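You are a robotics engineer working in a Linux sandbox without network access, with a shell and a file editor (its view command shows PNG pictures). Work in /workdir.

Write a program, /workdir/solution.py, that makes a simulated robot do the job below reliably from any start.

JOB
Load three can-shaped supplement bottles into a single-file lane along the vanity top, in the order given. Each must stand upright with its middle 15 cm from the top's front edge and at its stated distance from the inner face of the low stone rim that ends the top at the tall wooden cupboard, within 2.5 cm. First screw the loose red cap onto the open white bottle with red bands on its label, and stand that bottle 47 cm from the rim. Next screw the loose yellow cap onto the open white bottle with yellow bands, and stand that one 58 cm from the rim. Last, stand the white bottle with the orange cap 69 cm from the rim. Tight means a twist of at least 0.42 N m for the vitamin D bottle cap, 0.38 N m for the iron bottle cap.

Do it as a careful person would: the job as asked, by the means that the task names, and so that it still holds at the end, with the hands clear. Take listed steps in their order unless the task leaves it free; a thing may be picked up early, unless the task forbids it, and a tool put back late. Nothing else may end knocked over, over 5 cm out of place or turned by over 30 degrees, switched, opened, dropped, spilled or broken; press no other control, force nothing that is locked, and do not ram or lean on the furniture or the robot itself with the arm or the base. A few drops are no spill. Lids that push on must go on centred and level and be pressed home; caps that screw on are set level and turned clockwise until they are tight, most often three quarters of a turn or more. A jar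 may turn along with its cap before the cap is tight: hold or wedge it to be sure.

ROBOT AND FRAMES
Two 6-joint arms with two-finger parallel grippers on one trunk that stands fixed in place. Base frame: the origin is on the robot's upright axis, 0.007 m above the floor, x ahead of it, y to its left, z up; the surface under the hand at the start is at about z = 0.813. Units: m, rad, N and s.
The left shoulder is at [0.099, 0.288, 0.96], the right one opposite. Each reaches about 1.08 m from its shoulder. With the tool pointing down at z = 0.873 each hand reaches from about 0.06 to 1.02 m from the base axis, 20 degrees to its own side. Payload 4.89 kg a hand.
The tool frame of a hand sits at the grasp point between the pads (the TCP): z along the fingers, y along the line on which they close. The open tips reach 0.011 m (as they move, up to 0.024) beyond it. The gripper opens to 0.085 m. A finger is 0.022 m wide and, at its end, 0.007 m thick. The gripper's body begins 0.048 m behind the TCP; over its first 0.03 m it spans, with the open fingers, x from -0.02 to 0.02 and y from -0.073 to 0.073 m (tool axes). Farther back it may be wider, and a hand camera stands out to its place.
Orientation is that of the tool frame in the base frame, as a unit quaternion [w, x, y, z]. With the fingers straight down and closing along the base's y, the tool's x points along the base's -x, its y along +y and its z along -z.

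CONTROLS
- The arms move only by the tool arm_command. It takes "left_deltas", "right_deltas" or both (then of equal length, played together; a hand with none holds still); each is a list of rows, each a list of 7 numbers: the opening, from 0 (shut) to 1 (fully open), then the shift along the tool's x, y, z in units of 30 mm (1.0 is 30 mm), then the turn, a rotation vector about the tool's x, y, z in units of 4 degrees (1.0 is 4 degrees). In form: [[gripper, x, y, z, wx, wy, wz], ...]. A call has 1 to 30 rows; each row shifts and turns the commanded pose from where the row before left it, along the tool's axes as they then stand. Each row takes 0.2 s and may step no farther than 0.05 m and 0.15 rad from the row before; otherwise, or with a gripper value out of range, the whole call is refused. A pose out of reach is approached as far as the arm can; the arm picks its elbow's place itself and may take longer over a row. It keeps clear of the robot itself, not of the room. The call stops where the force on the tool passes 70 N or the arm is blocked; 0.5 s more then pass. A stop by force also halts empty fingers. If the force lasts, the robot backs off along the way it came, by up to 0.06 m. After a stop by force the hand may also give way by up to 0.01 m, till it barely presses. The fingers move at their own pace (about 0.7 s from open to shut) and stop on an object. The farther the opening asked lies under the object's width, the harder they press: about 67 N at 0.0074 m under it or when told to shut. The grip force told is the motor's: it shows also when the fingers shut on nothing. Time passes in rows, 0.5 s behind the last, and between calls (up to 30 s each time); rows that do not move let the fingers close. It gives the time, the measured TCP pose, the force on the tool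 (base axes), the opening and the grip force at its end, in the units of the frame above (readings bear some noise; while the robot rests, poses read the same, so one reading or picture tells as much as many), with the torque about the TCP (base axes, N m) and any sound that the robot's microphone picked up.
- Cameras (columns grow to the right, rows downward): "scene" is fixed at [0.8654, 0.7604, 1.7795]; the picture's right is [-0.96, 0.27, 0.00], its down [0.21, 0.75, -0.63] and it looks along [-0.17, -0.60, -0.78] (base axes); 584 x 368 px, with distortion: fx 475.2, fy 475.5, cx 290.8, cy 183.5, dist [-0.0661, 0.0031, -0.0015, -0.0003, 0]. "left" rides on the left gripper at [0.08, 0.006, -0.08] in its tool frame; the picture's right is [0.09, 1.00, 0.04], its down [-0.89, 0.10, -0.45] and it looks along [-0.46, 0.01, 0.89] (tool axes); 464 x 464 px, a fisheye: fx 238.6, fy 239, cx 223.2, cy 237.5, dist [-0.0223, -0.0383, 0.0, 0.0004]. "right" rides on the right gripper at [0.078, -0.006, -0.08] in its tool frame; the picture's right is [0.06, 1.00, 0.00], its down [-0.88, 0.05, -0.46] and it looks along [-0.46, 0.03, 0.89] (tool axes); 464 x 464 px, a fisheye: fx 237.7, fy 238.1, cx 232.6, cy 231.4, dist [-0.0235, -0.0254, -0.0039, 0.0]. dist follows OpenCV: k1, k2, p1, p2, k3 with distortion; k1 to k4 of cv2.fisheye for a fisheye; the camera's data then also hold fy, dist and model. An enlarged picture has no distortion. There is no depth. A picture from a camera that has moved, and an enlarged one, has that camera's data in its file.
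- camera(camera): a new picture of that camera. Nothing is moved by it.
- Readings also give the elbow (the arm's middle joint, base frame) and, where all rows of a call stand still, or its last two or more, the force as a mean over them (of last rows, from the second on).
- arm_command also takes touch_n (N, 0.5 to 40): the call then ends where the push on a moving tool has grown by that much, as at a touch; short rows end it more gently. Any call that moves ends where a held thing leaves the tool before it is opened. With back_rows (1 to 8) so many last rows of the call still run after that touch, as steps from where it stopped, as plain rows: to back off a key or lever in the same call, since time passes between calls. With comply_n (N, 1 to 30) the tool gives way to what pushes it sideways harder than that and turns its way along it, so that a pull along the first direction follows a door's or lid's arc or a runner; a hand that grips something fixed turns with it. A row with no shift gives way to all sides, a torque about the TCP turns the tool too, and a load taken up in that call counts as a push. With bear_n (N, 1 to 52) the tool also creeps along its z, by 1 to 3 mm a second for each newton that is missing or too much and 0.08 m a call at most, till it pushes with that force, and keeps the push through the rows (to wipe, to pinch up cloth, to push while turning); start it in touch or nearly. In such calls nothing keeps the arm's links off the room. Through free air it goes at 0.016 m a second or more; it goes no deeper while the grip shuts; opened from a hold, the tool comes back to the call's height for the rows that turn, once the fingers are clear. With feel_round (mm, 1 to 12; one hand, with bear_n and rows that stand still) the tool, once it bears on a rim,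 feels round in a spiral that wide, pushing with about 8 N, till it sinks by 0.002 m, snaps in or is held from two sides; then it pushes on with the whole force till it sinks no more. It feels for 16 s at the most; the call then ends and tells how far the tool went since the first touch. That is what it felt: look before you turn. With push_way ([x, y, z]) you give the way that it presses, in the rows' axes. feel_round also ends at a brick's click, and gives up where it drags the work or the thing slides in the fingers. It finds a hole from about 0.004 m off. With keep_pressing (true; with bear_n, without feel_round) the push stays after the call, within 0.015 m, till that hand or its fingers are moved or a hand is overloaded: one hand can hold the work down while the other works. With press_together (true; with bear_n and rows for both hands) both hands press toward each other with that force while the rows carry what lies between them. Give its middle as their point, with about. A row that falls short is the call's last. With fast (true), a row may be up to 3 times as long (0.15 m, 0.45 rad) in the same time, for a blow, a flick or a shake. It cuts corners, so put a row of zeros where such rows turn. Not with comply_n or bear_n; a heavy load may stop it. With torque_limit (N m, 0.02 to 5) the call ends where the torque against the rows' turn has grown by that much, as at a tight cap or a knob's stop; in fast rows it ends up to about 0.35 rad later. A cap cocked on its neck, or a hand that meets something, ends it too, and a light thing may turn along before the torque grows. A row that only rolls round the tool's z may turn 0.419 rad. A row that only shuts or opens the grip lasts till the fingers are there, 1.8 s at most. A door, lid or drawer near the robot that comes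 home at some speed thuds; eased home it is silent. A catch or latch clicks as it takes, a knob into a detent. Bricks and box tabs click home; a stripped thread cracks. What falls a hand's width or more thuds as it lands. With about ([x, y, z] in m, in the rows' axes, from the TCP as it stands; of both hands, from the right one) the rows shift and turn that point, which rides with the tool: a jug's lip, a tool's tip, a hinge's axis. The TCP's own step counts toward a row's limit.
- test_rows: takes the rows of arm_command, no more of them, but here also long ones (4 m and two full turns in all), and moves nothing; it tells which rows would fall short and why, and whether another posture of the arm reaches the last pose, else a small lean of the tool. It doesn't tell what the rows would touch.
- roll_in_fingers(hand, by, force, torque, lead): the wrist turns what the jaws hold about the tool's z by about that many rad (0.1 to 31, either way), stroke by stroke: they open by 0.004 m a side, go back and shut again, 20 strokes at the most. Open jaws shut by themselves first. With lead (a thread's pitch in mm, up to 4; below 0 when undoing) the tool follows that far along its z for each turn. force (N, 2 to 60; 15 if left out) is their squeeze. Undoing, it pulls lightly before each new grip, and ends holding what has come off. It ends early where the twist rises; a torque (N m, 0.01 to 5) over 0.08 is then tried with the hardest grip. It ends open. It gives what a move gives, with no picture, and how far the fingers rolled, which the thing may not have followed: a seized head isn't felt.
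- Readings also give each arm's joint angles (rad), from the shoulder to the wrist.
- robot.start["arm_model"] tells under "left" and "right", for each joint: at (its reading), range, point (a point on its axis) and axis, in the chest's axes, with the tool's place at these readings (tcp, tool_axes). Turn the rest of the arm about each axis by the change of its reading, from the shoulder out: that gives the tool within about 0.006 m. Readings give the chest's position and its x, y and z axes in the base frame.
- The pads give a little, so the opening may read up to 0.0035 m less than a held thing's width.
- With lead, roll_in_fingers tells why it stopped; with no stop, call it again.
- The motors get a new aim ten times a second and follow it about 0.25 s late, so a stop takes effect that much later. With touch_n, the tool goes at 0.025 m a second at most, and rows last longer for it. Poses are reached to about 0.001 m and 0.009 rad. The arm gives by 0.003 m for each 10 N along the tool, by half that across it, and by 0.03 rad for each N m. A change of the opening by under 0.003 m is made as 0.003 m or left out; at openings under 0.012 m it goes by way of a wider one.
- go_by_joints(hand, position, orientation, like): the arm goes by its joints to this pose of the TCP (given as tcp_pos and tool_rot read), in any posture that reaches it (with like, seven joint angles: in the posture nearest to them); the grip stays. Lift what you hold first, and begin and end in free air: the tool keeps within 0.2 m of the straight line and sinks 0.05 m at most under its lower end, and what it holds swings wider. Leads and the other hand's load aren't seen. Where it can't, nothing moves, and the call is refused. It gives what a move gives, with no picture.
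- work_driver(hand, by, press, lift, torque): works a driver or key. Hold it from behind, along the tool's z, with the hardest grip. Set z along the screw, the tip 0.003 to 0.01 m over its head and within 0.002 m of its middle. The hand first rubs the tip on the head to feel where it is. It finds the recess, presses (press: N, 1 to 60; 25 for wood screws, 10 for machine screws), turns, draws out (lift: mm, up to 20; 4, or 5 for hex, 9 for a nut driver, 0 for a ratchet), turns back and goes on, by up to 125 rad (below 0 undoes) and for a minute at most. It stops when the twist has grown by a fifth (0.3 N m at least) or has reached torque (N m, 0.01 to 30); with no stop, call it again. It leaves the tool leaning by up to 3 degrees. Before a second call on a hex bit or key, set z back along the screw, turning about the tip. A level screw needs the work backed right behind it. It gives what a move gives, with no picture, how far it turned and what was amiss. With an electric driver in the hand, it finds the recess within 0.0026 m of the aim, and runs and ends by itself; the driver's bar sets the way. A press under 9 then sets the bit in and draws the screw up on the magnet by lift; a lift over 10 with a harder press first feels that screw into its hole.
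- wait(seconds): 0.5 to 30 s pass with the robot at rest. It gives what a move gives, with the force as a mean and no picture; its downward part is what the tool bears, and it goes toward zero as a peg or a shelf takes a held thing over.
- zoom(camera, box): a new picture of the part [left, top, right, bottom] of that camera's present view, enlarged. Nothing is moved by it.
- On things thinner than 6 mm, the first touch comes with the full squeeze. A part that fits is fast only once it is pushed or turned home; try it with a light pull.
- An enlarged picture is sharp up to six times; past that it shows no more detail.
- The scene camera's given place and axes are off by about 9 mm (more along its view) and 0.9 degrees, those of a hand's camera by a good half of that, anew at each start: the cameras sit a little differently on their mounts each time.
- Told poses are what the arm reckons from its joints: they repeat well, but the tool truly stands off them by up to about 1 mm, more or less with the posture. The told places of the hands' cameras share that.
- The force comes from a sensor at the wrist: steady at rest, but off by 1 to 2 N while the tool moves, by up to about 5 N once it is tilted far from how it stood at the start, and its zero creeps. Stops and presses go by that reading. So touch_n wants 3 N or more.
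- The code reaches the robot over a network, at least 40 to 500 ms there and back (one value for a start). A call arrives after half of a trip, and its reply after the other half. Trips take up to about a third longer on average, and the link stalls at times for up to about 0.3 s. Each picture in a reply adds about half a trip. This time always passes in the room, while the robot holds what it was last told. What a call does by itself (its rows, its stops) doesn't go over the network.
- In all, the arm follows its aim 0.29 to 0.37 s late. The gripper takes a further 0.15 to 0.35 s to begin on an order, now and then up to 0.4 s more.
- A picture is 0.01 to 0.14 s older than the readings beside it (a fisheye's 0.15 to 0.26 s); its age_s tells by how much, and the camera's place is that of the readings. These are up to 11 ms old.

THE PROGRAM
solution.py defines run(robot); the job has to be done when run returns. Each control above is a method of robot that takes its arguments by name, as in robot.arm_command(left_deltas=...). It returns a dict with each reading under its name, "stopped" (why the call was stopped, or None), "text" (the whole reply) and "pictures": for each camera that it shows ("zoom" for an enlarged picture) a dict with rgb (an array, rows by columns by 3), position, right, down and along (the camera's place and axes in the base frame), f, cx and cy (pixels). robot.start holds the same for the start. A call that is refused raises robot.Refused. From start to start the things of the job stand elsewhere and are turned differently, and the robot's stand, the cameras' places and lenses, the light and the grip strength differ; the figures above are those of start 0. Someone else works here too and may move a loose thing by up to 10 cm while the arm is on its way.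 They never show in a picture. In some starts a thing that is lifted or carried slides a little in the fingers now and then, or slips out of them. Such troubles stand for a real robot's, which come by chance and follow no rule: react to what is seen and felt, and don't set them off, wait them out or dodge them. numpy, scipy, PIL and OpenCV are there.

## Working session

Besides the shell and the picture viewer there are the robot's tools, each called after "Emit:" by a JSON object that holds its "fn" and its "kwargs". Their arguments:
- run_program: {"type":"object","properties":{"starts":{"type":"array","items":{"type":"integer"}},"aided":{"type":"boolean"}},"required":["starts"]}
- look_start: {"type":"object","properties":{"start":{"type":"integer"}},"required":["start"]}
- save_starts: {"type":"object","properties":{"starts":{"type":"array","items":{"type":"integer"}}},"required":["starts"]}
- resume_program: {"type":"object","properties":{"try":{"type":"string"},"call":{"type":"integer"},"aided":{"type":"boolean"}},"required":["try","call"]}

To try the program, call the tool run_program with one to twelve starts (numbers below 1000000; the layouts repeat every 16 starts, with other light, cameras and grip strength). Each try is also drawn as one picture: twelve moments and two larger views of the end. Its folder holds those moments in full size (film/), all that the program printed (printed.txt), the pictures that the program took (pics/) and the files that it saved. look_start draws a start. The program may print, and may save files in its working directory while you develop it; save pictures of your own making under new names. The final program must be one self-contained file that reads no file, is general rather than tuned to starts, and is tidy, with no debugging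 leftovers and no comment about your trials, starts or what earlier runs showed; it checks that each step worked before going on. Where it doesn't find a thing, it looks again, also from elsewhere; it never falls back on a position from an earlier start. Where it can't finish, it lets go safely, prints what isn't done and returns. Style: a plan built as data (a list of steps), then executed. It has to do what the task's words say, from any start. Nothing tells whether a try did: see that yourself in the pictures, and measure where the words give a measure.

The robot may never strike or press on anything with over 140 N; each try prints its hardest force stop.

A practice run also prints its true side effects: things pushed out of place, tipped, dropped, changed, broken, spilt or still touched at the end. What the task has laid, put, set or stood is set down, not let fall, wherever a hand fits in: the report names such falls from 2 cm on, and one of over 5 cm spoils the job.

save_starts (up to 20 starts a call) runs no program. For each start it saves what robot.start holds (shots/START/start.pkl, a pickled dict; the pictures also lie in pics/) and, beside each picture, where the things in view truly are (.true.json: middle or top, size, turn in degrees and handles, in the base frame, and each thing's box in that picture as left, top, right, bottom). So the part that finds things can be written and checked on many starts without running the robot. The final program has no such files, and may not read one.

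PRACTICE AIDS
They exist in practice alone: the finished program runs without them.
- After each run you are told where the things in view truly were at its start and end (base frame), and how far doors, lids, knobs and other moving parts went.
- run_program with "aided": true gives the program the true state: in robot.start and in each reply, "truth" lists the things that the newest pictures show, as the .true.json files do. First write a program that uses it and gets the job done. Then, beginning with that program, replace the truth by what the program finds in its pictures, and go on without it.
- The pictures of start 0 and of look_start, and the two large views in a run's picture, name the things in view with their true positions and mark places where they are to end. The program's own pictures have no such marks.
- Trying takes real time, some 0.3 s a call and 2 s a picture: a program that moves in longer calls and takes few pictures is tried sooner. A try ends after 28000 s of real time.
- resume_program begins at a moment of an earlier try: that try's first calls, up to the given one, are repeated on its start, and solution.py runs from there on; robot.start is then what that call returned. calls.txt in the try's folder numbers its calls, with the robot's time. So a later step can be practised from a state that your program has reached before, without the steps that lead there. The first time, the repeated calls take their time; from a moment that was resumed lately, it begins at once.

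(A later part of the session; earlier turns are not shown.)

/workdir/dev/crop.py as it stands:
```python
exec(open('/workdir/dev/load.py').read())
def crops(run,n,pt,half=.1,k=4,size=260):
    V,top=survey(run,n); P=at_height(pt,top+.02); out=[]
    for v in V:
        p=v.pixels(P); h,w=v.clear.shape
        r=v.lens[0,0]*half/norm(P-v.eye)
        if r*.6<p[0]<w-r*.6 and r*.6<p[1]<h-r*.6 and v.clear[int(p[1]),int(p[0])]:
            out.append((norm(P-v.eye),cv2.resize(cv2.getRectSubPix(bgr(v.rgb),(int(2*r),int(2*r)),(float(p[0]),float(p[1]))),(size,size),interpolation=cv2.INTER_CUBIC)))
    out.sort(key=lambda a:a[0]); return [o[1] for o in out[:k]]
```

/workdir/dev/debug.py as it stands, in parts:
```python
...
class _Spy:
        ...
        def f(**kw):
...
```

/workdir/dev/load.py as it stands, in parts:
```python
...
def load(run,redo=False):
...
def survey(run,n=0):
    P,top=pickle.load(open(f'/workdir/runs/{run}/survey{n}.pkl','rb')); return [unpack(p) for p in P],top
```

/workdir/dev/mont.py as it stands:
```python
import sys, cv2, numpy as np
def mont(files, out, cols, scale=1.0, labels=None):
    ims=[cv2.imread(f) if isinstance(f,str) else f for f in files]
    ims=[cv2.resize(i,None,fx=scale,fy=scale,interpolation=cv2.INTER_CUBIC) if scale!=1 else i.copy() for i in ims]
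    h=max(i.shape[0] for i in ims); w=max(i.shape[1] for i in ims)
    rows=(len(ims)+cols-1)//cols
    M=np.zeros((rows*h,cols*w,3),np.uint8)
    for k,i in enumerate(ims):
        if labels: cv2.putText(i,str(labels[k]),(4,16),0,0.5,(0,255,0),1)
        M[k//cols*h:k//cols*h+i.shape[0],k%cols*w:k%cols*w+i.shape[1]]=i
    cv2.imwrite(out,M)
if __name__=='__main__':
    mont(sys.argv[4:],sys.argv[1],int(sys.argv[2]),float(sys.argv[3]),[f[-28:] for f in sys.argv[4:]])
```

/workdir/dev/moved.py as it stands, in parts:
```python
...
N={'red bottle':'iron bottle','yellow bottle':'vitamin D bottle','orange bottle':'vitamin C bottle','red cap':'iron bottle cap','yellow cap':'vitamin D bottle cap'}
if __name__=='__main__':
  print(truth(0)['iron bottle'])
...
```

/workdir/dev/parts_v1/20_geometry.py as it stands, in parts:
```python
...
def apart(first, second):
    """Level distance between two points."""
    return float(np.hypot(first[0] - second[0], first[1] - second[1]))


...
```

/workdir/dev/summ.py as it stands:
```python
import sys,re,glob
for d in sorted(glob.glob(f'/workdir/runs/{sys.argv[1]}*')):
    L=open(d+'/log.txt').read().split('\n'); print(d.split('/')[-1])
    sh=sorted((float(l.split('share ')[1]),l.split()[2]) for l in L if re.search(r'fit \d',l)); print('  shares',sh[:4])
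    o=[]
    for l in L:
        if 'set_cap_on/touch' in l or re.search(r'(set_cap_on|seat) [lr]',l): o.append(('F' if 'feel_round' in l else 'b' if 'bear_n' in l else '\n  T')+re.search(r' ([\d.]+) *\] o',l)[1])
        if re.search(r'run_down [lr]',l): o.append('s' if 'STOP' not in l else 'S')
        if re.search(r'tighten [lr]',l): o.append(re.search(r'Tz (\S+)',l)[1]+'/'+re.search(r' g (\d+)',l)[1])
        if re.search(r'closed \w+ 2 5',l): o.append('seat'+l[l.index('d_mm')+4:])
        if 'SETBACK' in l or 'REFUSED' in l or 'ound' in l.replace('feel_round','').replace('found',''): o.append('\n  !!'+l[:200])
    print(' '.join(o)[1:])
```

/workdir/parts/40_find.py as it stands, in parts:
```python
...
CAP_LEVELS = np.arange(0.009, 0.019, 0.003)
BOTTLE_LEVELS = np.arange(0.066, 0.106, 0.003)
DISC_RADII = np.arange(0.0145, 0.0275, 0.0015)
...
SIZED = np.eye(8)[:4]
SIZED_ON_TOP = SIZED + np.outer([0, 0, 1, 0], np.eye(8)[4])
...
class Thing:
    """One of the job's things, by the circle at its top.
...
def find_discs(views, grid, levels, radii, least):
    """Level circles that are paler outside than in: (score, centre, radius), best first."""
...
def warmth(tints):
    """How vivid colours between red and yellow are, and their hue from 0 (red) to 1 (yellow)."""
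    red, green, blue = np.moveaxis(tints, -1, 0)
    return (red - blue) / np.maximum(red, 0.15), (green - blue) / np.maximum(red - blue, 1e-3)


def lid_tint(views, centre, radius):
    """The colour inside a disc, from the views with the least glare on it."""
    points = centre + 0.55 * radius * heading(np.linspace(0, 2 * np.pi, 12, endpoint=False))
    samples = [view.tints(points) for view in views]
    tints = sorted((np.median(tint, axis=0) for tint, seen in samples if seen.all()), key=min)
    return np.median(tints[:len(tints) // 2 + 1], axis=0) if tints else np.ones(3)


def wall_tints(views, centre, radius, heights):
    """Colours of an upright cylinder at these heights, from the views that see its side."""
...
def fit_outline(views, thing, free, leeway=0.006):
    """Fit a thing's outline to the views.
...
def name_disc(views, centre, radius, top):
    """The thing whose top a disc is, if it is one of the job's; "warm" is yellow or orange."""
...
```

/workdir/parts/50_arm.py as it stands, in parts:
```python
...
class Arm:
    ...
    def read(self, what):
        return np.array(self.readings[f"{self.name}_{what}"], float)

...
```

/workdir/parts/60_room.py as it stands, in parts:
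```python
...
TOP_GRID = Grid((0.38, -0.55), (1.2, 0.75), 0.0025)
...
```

View /workdir/view/a.jpg

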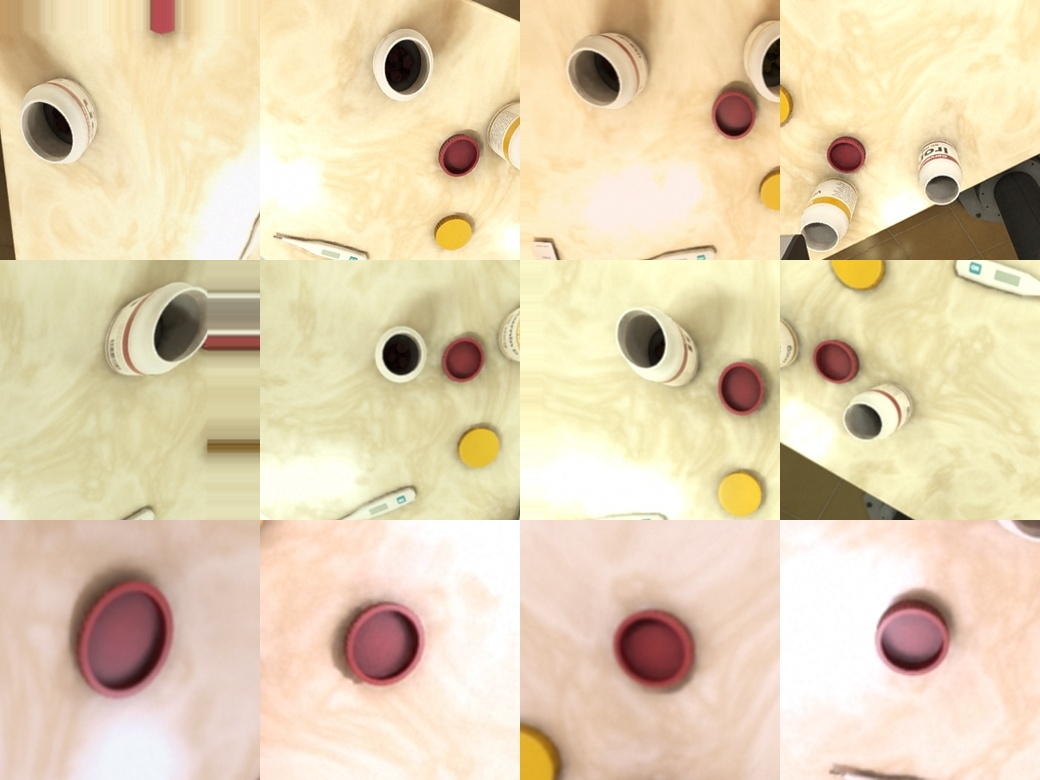

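```bash
cd /workdir && for s in 24 20 28; do echo == $s; cat runs/015_start$s/printed.txt; done; python dev/summ.py 015_start2 | cut -c1-400; grep -n -B6 -A3 "SETBACK the yellow cap is not" runs/015_start20/log.txt | cut -c1-220; grep ROOM runs/015_start20/log.txt | cut -c1-400;  grep -n "ROOM\|SETBACK" runs/015_start24/log.txt | cut -c1-400
```

```text
== 24
fault slide
Setback: the red cap slid in the fingers.
Done: screw the red cap onto the bottle with red bands.
fault lay_red_bottle
laid [ 0.63278532 -0.20289635  0.86367804] 119.99999999999999
Setback: laid.
Setback: the red bottle is not where it was.
Setback: the red bottle is not where it was.
Setback: the red bottle is not where it was.
Not done: stand that bottle 47 cm from the rim.
Not done: screw the yellow cap onto the bottle with yellow bands.
Not done: stand that bottle 58 cm from the rim.
Not done: stand the bottle with the orange cap 69 cm from the rim.
== 20
fault drop8_red_cap
Setback: the red cap slipped out of the fingers.
Done: screw the red cap onto the bottle with red bands.
Done: stand that bottle 47 cm from the rim.
Setback: the yellow cap is not where it was.
Done: screw the yellow cap onto the bottle with yellow bands.
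Done: stand that bottle 58 cm from the rim.
fault drop5_orange_bottle
Setback: the orange bottle slipped out of the fingers.
Done: stand the bottle with the orange cap 69 cm from the rim.
All three bottles stand capped in the lane.
== 28
fault tilt8
Done: screw the red cap onto the bottle with red bands.
Done: stand that bottle 47 cm from the rim.
fault tilt15
Done: screw the yellow cap onto the bottle with yellow bands.
Done: stand that bottle 58 cm from the rim.
Done: stand the bottle with the orange cap 69 cm from the rim.
All three bottles stand capped in the lane.
015_start20
  shares [(0.6, '30'), (0.87, '18'), (0.89, '14'), (0.92, '38')]
  !! 230.4 SETBACK the red cap slipped out of the fingers 
  T0.9284 b0.9283 s s s S 0.46/74 0.52/74 0.67/75 seat [-0.7  0.1 -0.6] r 0.0218 tilt 0.2 share 1.0 
  !! 732.0 SETBACK the yellow cap is not where it was 
  T0.9356 b0.9355 s s s S 0.23/85 0.23/86 0.24/86 0.23/86 0.23/85 0.31/86 0.56/86 0.55/85 0.68/85 seat [-0.3 -0.9 -0.1] r 0.0238 tilt 0.5 share 1.0 
  !!1194.2 SETBACK the orange bottle slipped out of the fingers
015_start22
  shares [(1.0, '0')]
  !! 374.8 SETBACK the red cap was not found 
  !! 507.8 SETBACK the red cap was not found 
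  !! 642.0 SETBACK the red cap was not found 
  !! 776.4 SETBACK the red cap was not found 
  !! 911.1 SETBACK the red cap was not found
015_start24
  shares [(0.84, '15'), (0.88, '10'), (0.88, '24'), (0.96, '28')]
  !! 279.7 SETBACK the red cap slid in the fingers 
  T0.9173 b0.9109 s s s S 0.05/34 0.05/35 0.39/34 0.53/35 0.66/35 seat [ 0.6 -1.7  0.3] r 0.022 tilt 0.1 share 1.0 
  !! 820.3 SETBACK laid 
  !! 966.7 SETBACK the red bottle is not where it was 
  !!1118.8 SETBACK the red bottle is not where it was 
  !!1271.7 SETBACK the red bottle is not where it was
015_start28
  shares [(0.84, '9'), (1.0, '0'), (1.0, '1'), (1.0, '10')]
  T0.9257 b0.9254 F0.9195 s s s s S 0.17/41 0.52/41 0.66/42 seat [-0.2 -1.  -0.8] r 0.0218 tilt 0.5 share 1.0 
  T0.9344 b0.9341 F0.9267 F0.9264 s s s s S 0.04/41 0.28/41 0.52/41 0.66/41 seat [ 0.6  2.6 -0.6] r 0.024 tilt 1.0 share 1.0
190- 720.9 #356 take/grip/jaws l [0.7405 0.2087 0.8533] o 0.0475 g 73.2 F [0.6, 0.2, 0.3] Tz 0.02  
191- 720.9 fit 29 cap yellow 1 2 top [0.7404 0.2089 0.8423] d_mm [ 0.6 -0.4  0. ] r 0.0239 tilt 0.0 share 1.0
192- 727.9 #358 set_cap_on/bear/bear l [0.5934 0.3231 0.9645] o 0.0475 g 53.0 F [0.4, 0.3, 0.2] Tz 0.0  
193- 729.4 #359 set_cap_on/bear/bear l [0.5934 0.3231 0.9644] o 0.0475 g 53.1 F [0.4, 0.2, 0.1] Tz -0.01  
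194- 732.0 #360 set_cap_on/ease/glide l [0.5946 0.3229 0.9487] o 0.0475 g 52.6 F [0.1, -0.2, 0.4] Tz 0.02 {'touch_n': 6} 
195- 732.0 fit 30 cap yellow 1 2 top [0.5943 0.3211 0.9377] d_mm [-0.1 -1.9  0. ] r 0.0239 tilt 0.0 share 0.6
196: 732.0 SETBACK the yellow cap is not where it was
197- 739.5 #362 work_through/let_go/put_back l [0.7396 0.2086 0.965 ] o 0.0475 g 52.7 F [-0.3, 0.1, 0.4] Tz 0.0  
198- 746.2 #363 put_back/set_down/touch l [0.7395 0.2084 0.9049] o 0.0475 g 52.9 F [0.4, 0.2, 0.0] Tz 0.03 {'touch_n': 4} 
199- 752.7 #364 put_back/set_down/touch l [0.7394 0.2085 0.8512] o 0.0475 g 52.9 F [0.3, 0.0, 0.5] Tz 0.01 {'touch_n': 4} STOP the force on the tool changed by as much as was asked; the commanded pose now lies on the row
 142.8 ROOM [ 0.4094 -0.7339  0.8301] -6.7298 {'red bottle': ('open', [0.59, 0.01, 0.91]), 'yellow bottle': ('open', [0.592, 0.322, 0.918]), 'orange bottle': ('closed', [0.934, -0.18, 0.907]), 'yellow cap': ('cap', [0.728, 0.148, 0.842]), 'red cap': ('cap', [0.712, 0.042, 0.842])} goals [ 0.613 -0.285] [ 0.626 -0.175] [ 0.639 -0.066]
 366.1 ROOM [ 0.4094 -0.7339  0.8301] -6.7298 {'red bottle': ('open', [0.589, 0.011, 0.91]), 'yellow bottle': ('open', [0.592, 0.322, 0.918]), 'orange bottle': ('closed', [0.934, -0.18, 0.907]), 'red cap': ('cap', [0.671, -0.15, 0.842]), 'yellow cap': ('cap', [0.728, 0.148, 0.842])} goals [ 0.613 -0.285] [ 0.626 -0.175] [ 0.639 -0.066]
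 894.9 ROOM [ 0.4094 -0.7339  0.8301] -6.7298 {'yellow bottle': ('open', [0.594, 0.322, 0.918]), 'red bottle': ('closed', [0.614, -0.285, 0.912]), 'orange bottle': ('closed', [0.934, -0.18, 0.907]), 'yellow cap': ('cap', [0.742, 0.209, 0.842])} goals [ 0.613 -0.285] [ 0.626 -0.175] [ 0.639 -0.066]
1317.3 ROOM [ 0.4094 -0.7339  0.8301] -6.7298 {'orange bottle': ('closed', [0.68, -0.097, 0.907]), 'red bottle': ('closed', [0.614, -0.285, 0.912]), 'yellow bottle': ('closed', [0.626, -0.174, 0.92])} goals [ 0.613 -0.285] [ 0.626 -0.175] [ 0.639 -0.066]
11: 146.2 ROOM [ 0.48   -0.672   0.8137] -0.3438 {'red bottle': ('open', [0.603, 0.361, 0.894]), 'orange bottle': ('closed', [0.932, -0.076, 0.891]), 'yellow cap': ('cap', [0.717, 0.247, 0.826]), 'red cap': ('cap', [0.712, 0.123, 0.825])} goals [ 0.633 -0.203] [ 0.633 -0.093] [0.634 0.017]
61: 279.7 SETBACK the red cap slid in the fingers
81: 441.7 ROOM [ 0.48   -0.672   0.8137] -0.3438 {'red bottle': ('open', [0.581, 0.289, 0.894]), 'orange bottle': ('closed', [0.932, -0.076, 0.891]), 'yellow bottle': ('open', [0.512, 0.458, 0.902]), 'yellow cap': ('cap', [0.717, 0.247, 0.826]), 'red cap': ('cap', [0.713, 0.122, 0.825])} goals [ 0.633 -0.203] [ 0.633 -0.093] [0.634 0.017]
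229: 820.3 SETBACK laid
234: 937.2 ROOM [ 0.48   -0.672   0.8137] -0.3438 {'orange bottle': ('closed', [0.932, -0.076, 0.891]), 'yellow cap': ('cap', [0.717, 0.247, 0.826])} goals [ 0.633 -0.203] [ 0.633 -0.093] [0.634 0.017]
235: 937.2 ROOM [ 0.48   -0.672   0.8137] -0.3438 {'orange bottle': ('closed', [0.932, -0.076, 0.891]), 'yellow cap': ('cap', [0.717, 0.247, 0.826]), 'red bottle': ('lying', [0.638, -0.201, 0.864])} goals [ 0.633 -0.203] [ 0.633 -0.093] [0.634 0.017]
240: 966.7 SETBACK the red bottle is not where it was
248:1087.8 ROOM [ 0.48   -0.672   0.8137] -0.3438 {'orange bottle': ('closed', [0.932, -0.076, 0.891]), 'yellow bottle': ('open', [0.512, 0.458, 0.902]), 'yellow cap': ('cap', [0.717, 0.247, 0.826])} goals [ 0.633 -0.203] [ 0.633 -0.093] [0.634 0.017]
249:1087.8 ROOM [ 0.48   -0.672   0.8137] -0.3438 {'orange bottle': ('closed', [0.932, -0.076, 0.891]), 'yellow bottle': ('open', [0.512, 0.458, 0.902]), 'yellow cap': ('cap', [0.717, 0.247, 0.826]), 'red bottle': ('lying', [0.638, -0.201, 0.864])} goals [ 0.633 -0.203] [ 0.633 -0.093] [0.634 0.017]
254:1118.8 SETBACK the red bottle is not where it was
261:1239.5 ROOM [ 0.48   -0.672   0.8137] -0.3438 {'orange bottle': ('closed', [0.932, -0.076, 0.891]), 'yellow cap': ('cap', [0.717, 0.247, 0.826])} goals [ 0.633 -0.203] [ 0.633 -0.093] [0.634 0.017]
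262:1239.5 ROOM [ 0.48   -0.672   0.8137] -0.3438 {'orange bottle': ('closed', [0.932, -0.076, 0.891]), 'yellow cap': ('cap', [0.717, 0.247, 0.826]), 'red bottle': ('lying', [0.637, -0.202, 0.864])} goals [ 0.633 -0.203] [ 0.633 -0.093] [0.634 0.017]
267:1271.7 SETBACK the red bottle is not where it was
274:1393.2 ROOM [ 0.48   -0.672   0.8137] -0.3438 {'orange bottle': ('closed', [0.932, -0.076, 0.891]), 'yellow cap': ('cap', [0.717, 0.247, 0.826])} goals [ 0.633 -0.203] [ 0.633 -0.093] [0.634 0.017]
275:1393.2 ROOM [ 0.48   -0.672   0.8137] -0.3438 {'orange bottle': ('closed', [0.932, -0.076, 0.891]), 'yellow cap': ('cap', [0.717, 0.247, 0.826]), 'yellow bottle': ('lying', [0.637, -0.202, 0.864])} goals [ 0.633 -0.203] [ 0.633 -0.093] [0.634 0.017]
```

```bash
cd /workdir && sed -n 1,45p runs/015_start24/log.txt | cut -c1-200; sed -n 229,241p runs/015_start24/log.txt | cut -c1-200; ls runs/015_start24/pics | tail -5; ls runs/015_start24/pics | wc -l; grep -n "zoom" runs/015_start24/calls.txt | awk '$0~/96[0-9]\./' | head; cat > /tmp/a.py <<'EOF'
exec(open('/workdir/dev/crop.py').read())
ims=crops('015_start24',0,(.512,.458),.1,6)
print(len(ims))
ims+=[cv2.resize(cv2.imread(f'/workdir/runs/015_start20/f0{n}.jpg'),(260,260)) for n in (29,30)]
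mont(ims,'/workdir/view/a.jpg',4)
EOF
python /tmp/a.py
```

```text
 141.0 #77 survey/find_frame/glide r [ 0.8013 -0.2598  1.1606] o 0.0853 g 0.1 F [1.7, -1.6, 0.6] Tz -0.07  
 143.7 #79 survey/find_frame/glide r [ 0.7994 -0.1597  1.08  ] o 0.0853 g 0.1 F [1.4, -2.3, 0.9] Tz -0.03  
 146.2 #81 survey/find_frame/glide r [ 0.7398 -0.2201  1.1197] o 0.0853 g 0.1 F [1.9, -0.9, 0.7] Tz -0.11  
 146.2 fit  open red 35 4 top [0.6025 0.3606 0.8936] d_mm [0.  0.6 1.9] r 0.0168 tilt 0.0 share 1.0
 146.2 fit  closed warm 35 4 top [ 0.9321 -0.0761  0.8913] d_mm [-0.4 -1.1  5.7] r 0.0219 tilt 0.0 share 1.0
 146.2 fit  closed warm 35 4 top [ 1.1725 -0.0316  0.9143] d_mm [2.5 0.9 1.6] r 0.0109 tilt 0.0 share 0.51
 146.2 fit  closed red 35 4 top [ 0.5159 -0.4172  0.8793] d_mm [-1.6 -2.2 -0.3] r 0.013 tilt 0.0 share 0.55
 146.2 fit  cap yellow 35 4 top [0.7165 0.2473 0.8261] d_mm [ 1.5 -0.2  3.4] r 0.0241 tilt 0.0 share 1.0
 146.2 fit  cap red 35 4 top [0.7121 0.1231 0.8253] d_mm [2.1 0.6 2.7] r 0.0219 tilt 0.0 share 1.0
 146.2 fit  cap yellow 35 4 top [1.0557 0.2708 0.8367] d_mm [ 0.7 -4.2  5. ] r 0.0257 tilt 0.0 share 0.61
 146.2 ROOM [ 0.48   -0.672   0.8137] -0.3438 {'red bottle': ('open', [0.603, 0.361, 0.894]), 'orange bottle': ('closed', [0.932, -0.076, 0.891]), 'yellow cap': ('cap', [0.717, 0.247, 0.826]), 'red ca
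 165.7 #83 survey/park/swing r [ 0.3803 -0.3995  1.15  ] o 0.0853 g 0.1 F [0.0, -1.0, 0.4] Tz 0.0  
 173.5 #85 take/come_near/swing l [0.6027 0.3599 1.0232] o 0.0853 g 0.1 F [0.3, 0.7, 0.1] Tz 0.0  
 176.3 #87 take/come_near/jaws l [0.6024 0.3601 1.0236] o 0.0713 g 0.1 F [0.3, 1.2, 0.3] Tz -0.01  
 178.9 #88 take/come_near/glide l [0.6022 0.3609 0.9478] o 0.0713 g 0.0 F [0.6, 1.0, 0.0] Tz 0.0  
 178.9 fit 0 open red 1 2 top [0.6025 0.3606 0.8936] d_mm [0. 0. 0.] r 0.0168 tilt 0.0 share 1.0
 184.5 #90 take/ease/glide l [0.6025 0.3611 0.8629] o 0.0713 g 0.0 F [0.8, 0.6, 0.5] Tz 0.0 {'touch_n': 6} 
 184.5 fit 1 open red 1 2 top [0.6039 0.3607 0.8936] d_mm [1.4 0.2 0. ] r 0.0168 tilt 0.0 share 0.97
 186.4 #92 take/grip/jaws l [0.6025 0.3611 0.8629] o 0.0543 g 0.1 F [0.6, 0.6, 0.1] Tz 0.01  
 188.4 #93 take/grip/jaws l [0.6025 0.3611 0.863 ] o 0.0475 g 17.5 F [0.5, 0.6, 0.5] Tz 0.0  
 191.8 #94 carry/bear/bear l [0.5799 0.2896 0.8776] o 0.0475 g 17.6 F [0.6, 1.2, -0.9] Tz -0.02  
 194.5 #95 carry/set_down/touch l [0.5798 0.2897 0.863 ] o 0.0475 g 18.0 F [0.2, 0.7, 0.9] Tz 0.0 {'touch_n': 4} STOP the force on the tool changed by as much as was asked; the commanded pose now lies
 197.3 #97 carry/set_down/jaws l [0.5799 0.2897 0.863 ] o 0.054 g 0.1 F [0.1, 0.5, 0.1] Tz 0.0  
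 199.1 #98 carry/withdraw/jaws l [0.5799 0.2897 0.863 ] o 0.0707 g 0.1 F [0.1, 0.9, 0.1] Tz 0.0  
 202.1 #99 carry/withdraw/glide l [0.5798 0.2896 0.9475] o 0.0707 g 0.1 F [0.2, 1.1, -0.5] Tz -0.03  
 204.3 #100 carry/withdraw/glide l [0.5797 0.2898 1.0238] o 0.0707 g 0.1 F [0.3, 0.8, -0.6] Tz -0.02  
 204.3 fit 2 open red 1 2 top [0.58   0.29   0.8936] d_mm [ 0. -0.  0.] r 0.0168 tilt 0.0 share 1.0
 206.6 #102 screw_on/park/swing l [0.3798 0.55   1.15  ] o 0.0707 g 0.0 F [1.0, 0.8, -0.4] Tz -0.01  
 209.5 #104 screw_on/park/jaws l [0.3801 0.5501 1.15  ] o 0.0848 g 0.0 F [0.4, 1.1, -0.5] Tz 0.0  
 213.5 #105 take/come_near/swing r [0.5456 0.2301 1.0236] o 0.0853 g 0.0 F [0.5, 1.6, -1.9] Tz -0.07  
 216.4 #107 take/come_near/jaws r [0.5456 0.2301 1.0236] o 0.0753 g 0.0 F [0.4, 1.6, -1.9] Tz -0.07  
 219.0 #108 take/come_near/glide r [0.5451 0.23   0.9542] o 0.0753 g 0.0 F [0.2, 1.0, -1.9] Tz -0.05  
 219.0 fit 3 open red 1 2 top [0.5804 0.2892 0.8936] d_mm [ 0.4 -0.8  0. ] r 0.0168 tilt 0.0 share 1.0
 225.8 #110 take/ease/glide r [0.5773 0.2868 0.8528] o 0.0753 g 0.1 F [0.4, 1.1, -1.5] Tz -0.03 {'touch_n': 6} 
 227.8 #111 take/ease/glide r [0.5784 0.2862 0.8537] o 0.0753 g 0.1 F [0.8, 1.2, -2.1] Tz 0.0 {'touch_n': 6} 
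 227.8 fit 4 open red 1 2 top [0.5804 0.2892 0.8936] d_mm [0. 0. 0.] r 0.0168 tilt 0.0 share 1.0
 229.7 #113 take/grip/jaws r [0.5784 0.2862 0.8538] o 0.0543 g 0.1 F [0.8, 1.1, -2.5] Tz 0.0  
 231.7 #114 take/grip/jaws r [0.5784 0.2862 0.8538] o 0.0456 g 16.7 F [0.8, 1.2, -2.4] Tz 0.0  
 233.1 #115 take/grip/jaws r [0.5784 0.2862 0.8538] o 0.0456 g 21.0 F [0.8, 1.1, -2.4] Tz 0.01  
 234.9 #116 find_mouth/come_near/swing l [0.58   0.2899 1.0237] o 0.0848 g 0.1 F [0.1, 1.2, 0.0] Tz -0.01  
 237.8 #118 find_mouth/come_near/jaws l [0.5801 0.2901 1.0238] o 0.0621 g 0.0 F [0.1, 0.7, -0.4] Tz 0.01  
 240.0 #119 find_mouth/come_near/glide l [0.5802 0.2902 1.0062] o 0.0621 g 0.0 F [0.2, 0.6, 0.1] Tz 0.01  
 244.3 #120 screw_on/find_mouth/glide l [0.5803 0.2901 0.9406] o 0.0621 g 0.1 F [0.4, 0.4, -0.2] Tz 0.0  
 248.9 #122 screw_on/find_mouth/glide l [0.5802 0.2902 0.9405] o 0.0621 g 0.1 F [0.1, 1.2, -0.2] Tz 0.0  
 248.9 fit 5 open red 2 4 top [0.5804 0.2892 0.8936] d_mm [0. 0. 0.] r 0.0168 tilt 0.0 share 1.0
 820.3 SETBACK laid
 937.2 fit  closed warm 35 4 top [ 0.9321 -0.0761  0.8912] d_mm [-0.4 -1.1  8.5] r 0.0219 tilt 0.0 share 1.0
 937.2 fit  closed red 35 4 top [ 0.5183 -0.4136  0.8801] d_mm [0.8 1.4 0.4] r 0.015 tilt 0.0 share 0.53
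 937.2 fit  cap yellow 35 4 top [0.7166 0.2472 0.8263] d_mm [ 1.6 -0.3  3.6] r 0.024 tilt 0.0 share 1.0
 937.2 fit  cap yellow 35 4 top [1.0556 0.27   0.8372] d_mm [ 0.6 -5.   5.5] r 0.0262 tilt 0.0 share 0.59
 937.2 ROOM [ 0.48   -0.672   0.8137] -0.3438 {'orange bottle': ('closed', [0.932, -0.076, 0.891]), 'yellow cap': ('cap', [0.717, 0.247, 0.826])} goals [ 0.633 -0.203] [ 0.633 -0.093] [0.634 0.017]
 937.2 ROOM [ 0.48   -0.672   0.8137] -0.3438 {'orange bottle': ('closed', [0.932, -0.076, 0.891]), 'yellow cap': ('cap', [0.717, 0.247, 0.826]), 'red bottle': ('lying', [0.638, -0.201, 0.864])} goals
 956.3 #470 survey/park/swing r [ 0.38   -0.4004  1.1499] o 0.0848 g 0.1 F [0.1, -0.3, 0.2] Tz -0.01  
 960.9 #472 set_upright/come_near/swing r [ 0.6306 -0.1891  1.024 ] o 0.0848 g 0.1 F [1.7, -2.4, 1.6] Tz 0.03  
 963.7 #474 set_upright/come_near/jaws r [ 0.6305 -0.1896  1.0236] o 0.0799 g 0.0 F [1.9, -2.5, 1.4] Tz 0.04  
 966.7 #475 set_upright/come_near/glide r [ 0.6318 -0.1895  0.9217] o 0.0799 g 0.2 F [1.8, -1.9, 0.9] Tz 0.02  
 966.7 SETBACK the red bottle is not where it was
 968.3 #477 let_go/withdraw/jaws r [ 0.6318 -0.1895  0.9217] o 0.0799 g 0.1 F [1.6, -1.9, 0.7] Tz 0.04  
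779_zoom.png
787_zoom.json
787_zoom.png
799_scene.json
799_scene.png
504
476:476 966.8 s zoom
6
```

View /workdir/view/a.jpg

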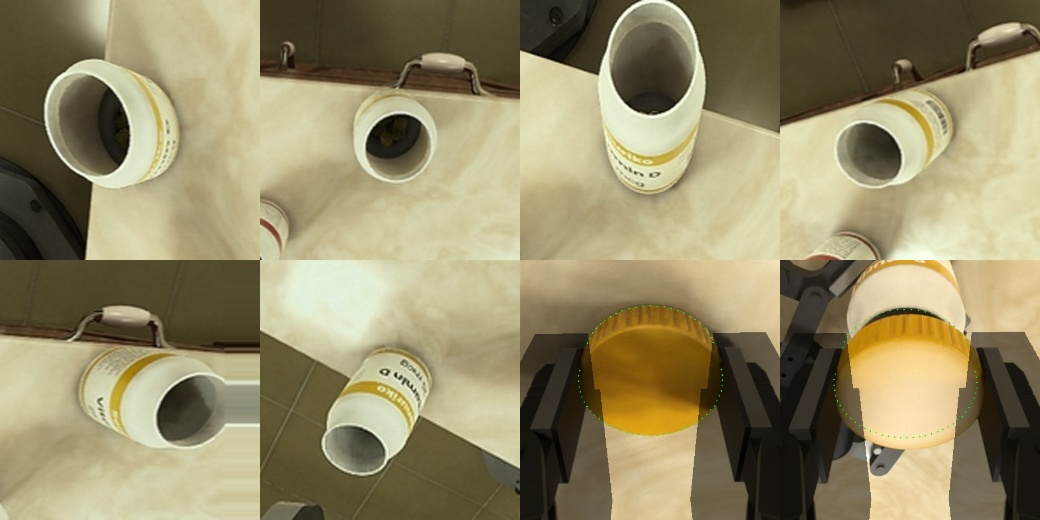

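```bash
cd /workdir && cat > /tmp/a.py <<'EOF'
exec(open('/workdir/dev/load.py').read())
for n in (0,1,2):
    V,top=survey('015_start24',n)
    for sc,c,r in find_discs(V,TOP_GRID,top+BOTTLE_LEVELS,DISC_RADII,0.35):
        if apart(c,(.512,.458))<.03 or sc>.6:
            h=c[2]-top; lid=lid_tint(V,c,r); W=wall_tints(V,c,r+.0075,top+h*np.linspace(.4,.75,15)); w=np.median(W,axis=0)
            print(n,round(sc,2),c.round(3),round(r,4),round(h,3),lid.round(2),np.round(warmth(lid),2),len(W),w.min(1).round(2),warmth(w)[0].max().round(2),name_disc(V,c,r,top) is not None)
EOF
python /tmp/a.py; cp runs/015_start24/pics/476_zoom.png view/b.png
```

```text
0 1.26 [0.602 0.36  0.892] 0.016 0.078 [0.31 0.3  0.28] [0.09 0.63] 80 [0.88 0.89 0.93 0.94 0.97 0.92 0.42 0.32 0.35 0.36 0.4  0.58 0.94 0.99 0.97] 0.48 True
0 1.07 [ 0.932 -0.075  0.886] 0.0235 0.072 [1.08 0.86 0.4 ] [0.63 0.68] 101 [0.79 0.78 0.75 0.67 0.63 0.69 0.76 0.83 0.84 0.81 0.73 0.66 0.66 0.66 0.59] 0.36 True
0 1.02 [0.512 0.458 0.898] 0.0175 0.084 [0.31 0.28 0.23] [0.24 0.61] 67 [0.81 0.87 0.96 1.01 1.01 0.99 0.9  0.6  0.37 0.46 0.51 0.49 0.33 0.57 0.97] 0.62 False
0 0.73 [ 1.17  -0.033  0.913] 0.0145 0.099 [0.47 0.39 0.34] [0.28 0.43] 44 [0.99 0.97 0.98 1.   1.   1.   1.   1.   1.   0.99 1.   0.99 0.99 0.99 0.99] 0.0 True
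0 0.69 [ 0.61  -0.535  0.883] 0.0205 0.069 [1.15 0.4  0.47] [ 0.59 -0.1 ] 41 [0.6  0.56 0.56 0.56 0.56 0.57 0.58 0.51 0.46 0.37 0.43 0.42 0.39 0.38 0.34] -0.52 False
0 0.67 [ 0.71  -0.488  0.88 ] 0.022 0.066 [0.95 0.92 0.9 ] [0.06 0.32] 47 [0.9  0.9  0.91 0.9  0.9  0.9  0.91 0.9  0.9  0.91 0.92 0.92 0.91 0.91 0.91] 0.05 False
0 0.65 [ 0.592 -0.398  0.88 ] 0.0265 0.066 [0.88 0.85 0.85] [ 0.03 -0.04] 51 [0.91 0.89 0.89 0.9  0.87 0.85 0.84 0.84 0.83 0.83 0.83 0.83 0.85 0.86 0.86] 0.05 False
0 0.63 [ 0.77  -0.473  0.88 ] 0.0145 0.066 [0.95 0.9  0.88] [0.08 0.32] 67 [0.94 0.94 0.94 0.94 0.94 0.93 0.93 0.93 0.93 0.93 0.93 0.93 0.93 0.94 0.93] 0.03 False
1 1.19 [0.58  0.288 0.892] 0.016 0.078 [0.28 0.27 0.25] [0.11 0.62] 83 [0.88 0.9  0.89 0.97 0.92 0.69 0.34 0.32 0.31 0.31 0.46 0.7  0.94 0.96 0.97] 0.52 True
1 1.06 [0.512 0.458 0.901] 0.0175 0.087 [0.33 0.29 0.26] [0.21 0.53] 63 [0.88 0.89 1.01 1.01 1.01 0.98 0.71 0.39 0.38 0.43 0.41 0.34 0.56 0.95 0.98] 0.62 True
1 1.06 [ 0.932 -0.075  0.886] 0.0235 0.072 [1.09 0.86 0.36] [0.67 0.68] 96 [0.79 0.79 0.73 0.66 0.68 0.73 0.81 0.84 0.84 0.79 0.68 0.64 0.68 0.61 0.56] 0.41 True
1 0.67 [ 0.71  -0.488  0.88 ] 0.022 0.066 [0.95 0.92 0.91] [0.05 0.27] 45 [0.91 0.91 0.91 0.91 0.91 0.9  0.91 0.9  0.91 0.91 0.92 0.91 0.91 0.91 0.91] 0.04 False
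1 0.62 [ 0.61  -0.535  0.883] 0.0205 0.069 [1.15 0.44 0.51] [ 0.56 -0.11] 40 [0.57 0.56 0.55 0.56 0.57 0.57 0.58 0.49 0.47 0.46 0.49 0.4  0.46 0.42 0.33] -0.3 False
1 0.62 [ 0.592 -0.398  0.88 ] 0.0265 0.066 [0.86 0.85 0.86] [ -0.   -10.86] 55 [0.88 0.88 0.88 0.88 0.86 0.83 0.84 0.83 0.82 0.81 0.8  0.83 0.84 0.86 0.86] 0.06 False
2 1.08 [ 0.932 -0.075  0.883] 0.0235 0.069 [1.11 0.85 0.38] [0.65 0.65] 105 [0.76 0.79 0.78 0.73 0.66 0.68 0.73 0.79 0.84 0.84 0.81 0.73 0.66 0.66 0.65] 0.32 True
2 1.06 [0.512 0.458 0.898] 0.0175 0.084 [0.32 0.29 0.25] [0.24 0.62] 54 [0.88 0.87 0.95 1.02 1.02 1.01 0.92 0.6  0.35 0.39 0.42 0.49 0.33 0.54 0.96] 0.63 False
2 0.7 [ 0.71  -0.488  0.88 ] 0.022 0.066 [0.94 0.91 0.91] [0.04 0.24] 59 [0.9  0.91 0.91 0.91 0.91 0.91 0.91 0.91 0.91 0.92 0.92 0.92 0.92 0.92 0.91] 0.05 False
2 0.67 [ 0.61  -0.535  0.883] 0.0205 0.069 [1.18 0.43 0.55] [ 0.54 -0.18] 45 [0.57 0.55 0.56 0.56 0.55 0.55 0.43 0.36 0.32 0.34 0.39 0.42 0.36 0.33 0.3 ] -0.55 False
2 0.64 [ 0.592 -0.398  0.88 ] 0.025 0.066 [0.86 0.85 0.87] [ -0.   -14.63] 58 [0.88 0.88 0.88 0.86 0.84 0.84 0.83 0.83 0.83 0.82 0.83 0.84 0.85 0.86 0.86] 0.04 False
2 0.6 [ 0.77  -0.473  0.88 ] 0.0145 0.066 [0.95 0.92 0.9 ] [0.05 0.36] 72 [0.94 0.95 0.94 0.94 0.94 0.95 0.95 0.94 0.93 0.93 0.93 0.93 0.94 0.94 0.94] 0.03 Falsecp: cannot stat 'runs/015_start24/pics/476_zoom.png': No such file or directory
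```

View /workdir/view/b.png

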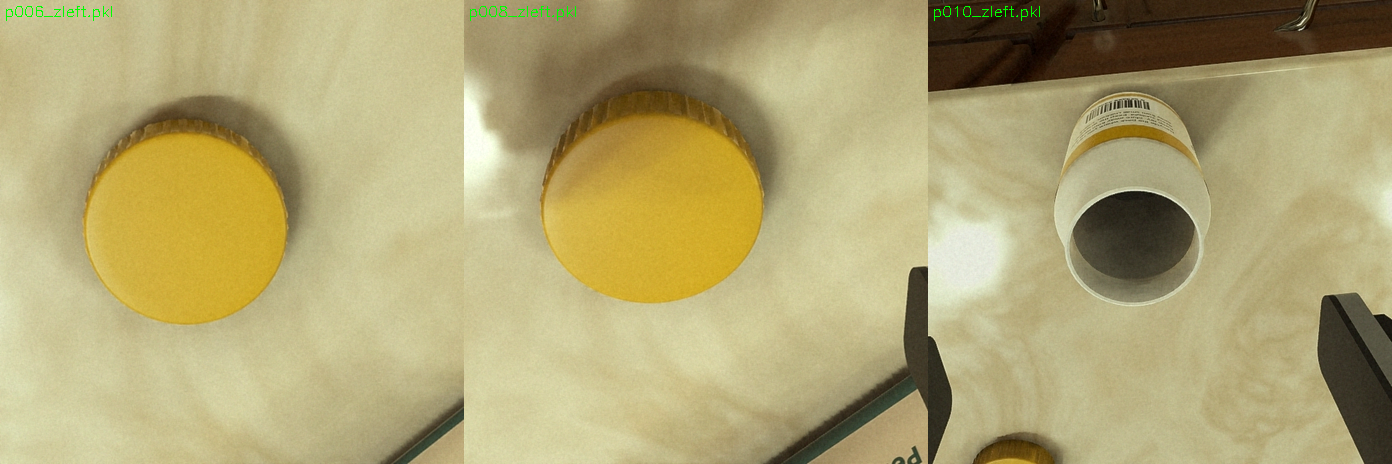

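```bash
cd /workdir && ls runs/*/survey*.pkl | wc -l; ls runs/*/survey.pkl; du -sh runs; df -h . | tail -1; cat > dev/feat.py <<'EOF'
exec(open('/workdir/dev/load.py').read())
import multiprocessing as mp
cv2.setNumThreads(1)
def one(f):
    run=f.split('/')[-2]; n=f.split('survey')[-1][:-4]; cache=f.replace('survey','discs')
    V,top=survey(run,int(n)) if n else load(run)[:2]; V=V[:35]
    if not os.path.exists(cache):
        pickle.dump([d for L in(BOTTLE_LEVELS,CAP_LEVELS) for d in find_discs(V,TOP_GRID,top+L,DISC_RADII,0.5)],open(cache,'wb'))
    out=[]
    for sc,c,r in pickle.load(open(cache,'rb')):
        h=c[2]-top; lid=lid_tint(V,c,r)
        if h<.03: t=Thing('cap','',c,r,h); free=SIZED_ON_TOP
        else:
            cl=lid[0]-lid[2]>.18; t=Thing('closed' if cl else 'open','',c,r,.012*cl); free=SIZED
        t,_,sh=fit_outline(V,t,free,.002); h=t.top[2]-top
        W=wall_tints(V,t.top,t.girth,top+h*np.linspace(.4,.8,17)) if h>.04 else []
        out.append(dict(run=run,n=n,score=sc,share=sh,kind=t.kind,top=t.top,h=h,r=t.radius,lid0=lid,lid=lid_tint(V,t.top,t.radius),walls=np.median(W,axis=0) if len(W) else None))
    return out
if __name__=='__main__':
    F=sorted(glob.glob('/workdir/runs/*/survey.pkl')+glob.glob('/workdir/runs/*/survey[01].pkl')+glob.glob('/workdir/runs/015_start20/survey[23].pkl'))
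    with mp.Pool(2) as p: R=sum(p.map(one,F,1),[])
    pickle.dump(R,open('/tmp/feat.pkl','wb')); print(len(F),len(R))
EOF
time OMP_NUM_THREADS=1 OPENBLAS_NUM_THREADS=1 python dev/feat.py
```

```text
82
runs/008_start0/survey.pkl
runs/008_start10/survey.pkl
runs/008_start12/survey.pkl
runs/008_start14/survey.pkl
runs/008_start15/survey.pkl
runs/008_start5/survey.pkl
runs/009_start14/survey.pkl
runs/009_start2/survey.pkl
runs/009_start32/survey.pkl
runs/009_start5/survey.pkl
runs/009_start9/survey.pkl
3.7G	runs
/dev/vda        252G  5.3G   76G   7% /
56 3349
real	7m13.800s
user	13m48.060s
sys	0m15.969s
```

```bash
cd /workdir && cat > /tmp/a.py <<'EOF'
exec(open('/workdir/dev/load.py').read())
R=pickle.load(open('/tmp/feat.pkl','rb'))
def rng(name,a):
    a=np.array(a); print('   ',name,np.round(np.sort(a)[:3],3),np.round(np.median(a),3),np.round(np.sort(a)[-3:],3))
for kind in('open','closed','cap'):
    S=[r for r in R if r['kind']==kind and r['share']>.7]
    good=lambda r: r['share']>.85 and r['score']>.8 and (warmth(r['lid'])[0]>.25 if kind!='open' else .07<r['h']<.096 and r['lid'][0]<.6 and warmth(r['lid'])[0]>-.25)
    G=[r for r in S if good(r)]; B=[r for r in S if not good(r)]
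    print(kind,len(G),len(B))
    for k in('score','share','h','r'): rng(k,[r[k] for r in G])
    rng('lidR',[r['lid'][0] for r in G]); rng('R-B',[r['lid'][0]-r['lid'][2] for r in G]); rng('R-B0',[r['lid0'][0]-r['lid0'][2] for r in G]);rng('vivid',[warmth(r['lid'])[0] for r in G])
    if kind!='open': print('    hue',np.sort([warmth(r['lid'])[1] for r in G]).round(2))
    if kind!='cap':
        rng('white',[r['walls'].min(1).max() for r in G]); rng('band',[warmth(r['walls'])[0].max() for r in G]); rng('top3',[r['walls'][-3:].min(1).max() for r in G])
    if kind=='open': print('    hue',np.sort([warmth(r['walls'])[1][warmth(r['walls'])[0].argmax()] for r in G]).round(2))
    n=0
    for r in B:
        w=r['walls']
        if kind=='cap' and warmth(r['lid'])[0]<.15: continue
        if kind=='open' and (r['lid'][0]>.75 or w is None or warmth(w)[0].max()<.15): continue
        n+=1
        if n<25: print('  ?',r['run'],r['n'],r['top'].round(2),*['%s %.3f'%(k,r[k]) for k in('score','share','h','r')],r['lid'].round(2),w is not None and np.round([w.min(1).max(),warmth(w)[0].max(),w[-3:].min(1).max()],2))
    print(n)
EOF
python /tmp/a.py
```

```text
open 101 2
    score [1.011 1.023 1.034] 1.168 [1.277 1.286 1.287]
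    share [0.876 0.899 0.923] 0.98 [1. 1. 1.]
    h [0.079 0.08  0.08 ] 0.087 [0.088 0.088 0.088]
    r [0.016 0.016 0.016] 0.018 [0.019 0.019 0.019]
    lidR [0.262 0.266 0.286] 0.344 [0.419 0.42  0.421]
    R-B [-0.009 -0.008 -0.008] 0.03 [0.07  0.077 0.091]
    R-B0 [-0.016 -0.01  -0.006] 0.028 [0.072 0.09  0.095]
    vivid [-0.027 -0.026 -0.026] 0.087 [0.201 0.226 0.233]
    white [0.902 0.907 0.927] 1.0 [1.094 1.127 1.132]
    band [0.33  0.334 0.342] 0.529 [0.737 0.74  0.752]
    top3 [0.902 0.907 0.927] 0.996 [1.094 1.127 1.132]
    hue [-0.13 -0.1  -0.09 -0.08 -0.04 -0.04 -0.01 -0.01 -0.    0.01  0.01  0.02  0.02  0.04  0.04  0.05  0.05  0.07  0.08  0.09  0.09  0.1   0.1   0.11  0.11  0.11  0.11  0.12  0.14  0.15  0.15  0.16  0.16
  0.17  0.18  0.18  0.18  0.19  0.19  0.2   0.2   0.2   0.21  0.21  0.21  0.21  0.22  0.23  0.24  0.65  0.68  0.69  0.7   0.7   0.7   0.7   0.71  0.72  0.72  0.72  0.72  0.72  0.73  0.74  0.74  0.74
  0.74  0.75  0.75  0.75  0.76  0.76  0.77  0.77  0.78  0.78  0.78  0.78  0.78  0.79  0.8   0.8   0.8   0.81  0.81  0.81  0.82  0.82  0.82  0.82  0.82  0.84  0.84  0.84  0.85  0.86  0.87  0.87  0.87
  0.87  0.87]
  ? 008_start12  [0.58 0.25 0.91] score 1.116 share 0.829 h 0.088 r 0.018 [0.42 0.4  0.39] [1.04 0.68 1.04]
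  ? 008_start12  [0.55 0.07 0.9 ] score 1.060 share 0.784 h 0.079 r 0.016 [0.42 0.4  0.41] [1.06 0.44 1.06]
2
closed 63 2
    score [0.97  0.973 0.973] 1.075 [1.132 1.16  1.195]
    share [0.899 0.926 0.937] 0.998 [1. 1. 1.]
    h [0.077 0.077 0.077] 0.077 [0.09  0.091 0.091]
    r [0.022 0.022 0.022] 0.022 [0.024 0.024 0.024]
    lidR [0.735 0.753 0.778] 1.032 [1.15  1.214 1.216]
    R-B [0.385 0.389 0.415] 0.657 [0.816 0.82  0.843]
    R-B0 [0.382 0.392 0.405] 0.66 [0.805 0.818 0.843]
    vivid [0.46  0.511 0.53 ] 0.623 [0.752 0.817 0.82 ]
    hue [-0.13 -0.13 -0.1  -0.02  0.04  0.12  0.54  0.57  0.58  0.58  0.59  0.6   0.61  0.61  0.61  0.62  0.62  0.62  0.63  0.63  0.64  0.65  0.65  0.66  0.67  0.68  0.68  0.68  0.68  0.68  0.68  0.68  0.69
  0.69  0.69  0.69  0.69  0.69  0.7   0.7   0.7   0.7   0.71  0.71  0.71  0.71  0.72  0.72  0.72  0.73  0.73  0.74  0.75  0.76  0.77  0.78  0.78  0.86  0.87  0.92  0.92  0.95  0.96]
    white [0.863 0.868 0.889] 0.966 [1.058 1.067 1.09 ]
    band [0.316 0.324 0.326] 0.477 [0.61  0.636 0.644]
    top3 [0.863 0.868 0.889] 0.962 [1.058 1.067 1.087]
  ? 012_start3 0 [ 0.65 -0.48  0.88] score 0.733 share 0.763 h 0.068 r 0.015 [1.03 0.46 0.46] [ 0.46 -1.18  0.29]
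  ? 013_start174 0 [ 0.72 -0.48  0.89] score 0.629 share 0.708 h 0.065 r 0.016 [1.08 0.37 0.44] [ 0.23 -3.56  0.17]
2
cap 101 12
    score [0.931 0.996 1.012] 1.093 [1.148 1.155 1.16 ]
    share [0.865 0.907 0.934] 0.996 [1. 1. 1.]
    h [0.01  0.01  0.011] 0.012 [0.014 0.014 0.014]
    r [0.021 0.021 0.021] 0.024 [0.024 0.024 0.024]
    lidR [0.444 0.458 0.491] 0.893 [1.074 1.075 1.081]
    R-B [0.192 0.22  0.231] 0.56 [0.835 0.837 0.841]
    R-B0 [0.192 0.213 0.233] 0.563 [0.832 0.836 0.84 ]
    vivid [0.388 0.391 0.41 ] 0.632 [0.834 0.839 0.843]
    hue [-0.28 -0.27 -0.25 -0.24 -0.23 -0.22 -0.22 -0.2  -0.2  -0.19 -0.18 -0.18 -0.18 -0.18 -0.17 -0.14 -0.13 -0.11 -0.1  -0.09 -0.09 -0.08 -0.07 -0.06 -0.05 -0.04 -0.04 -0.02 -0.    0.01  0.01  0.03  0.03
  0.04  0.04  0.04  0.04  0.04  0.05  0.06  0.06  0.07  0.08  0.1   0.1   0.1   0.11  0.13  0.75  0.76  0.77  0.78  0.78  0.78  0.79  0.79  0.79  0.79  0.79  0.8   0.8   0.8   0.8   0.8   0.8   0.8
  0.81  0.81  0.81  0.82  0.83  0.83  0.83  0.84  0.84  0.84  0.85  0.85  0.85  0.85  0.86  0.86  0.86  0.86  0.86  0.87  0.87  0.88  0.88  0.88  0.88  0.89  0.89  0.9   0.9   0.9   0.9   0.91  0.91
  0.93  0.94]
  ? 015_start19 1 [0.59 0.29 0.82] score 0.861 share 0.807 h 0.010 r 0.022 [0.45 0.21 0.25] False
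1
```

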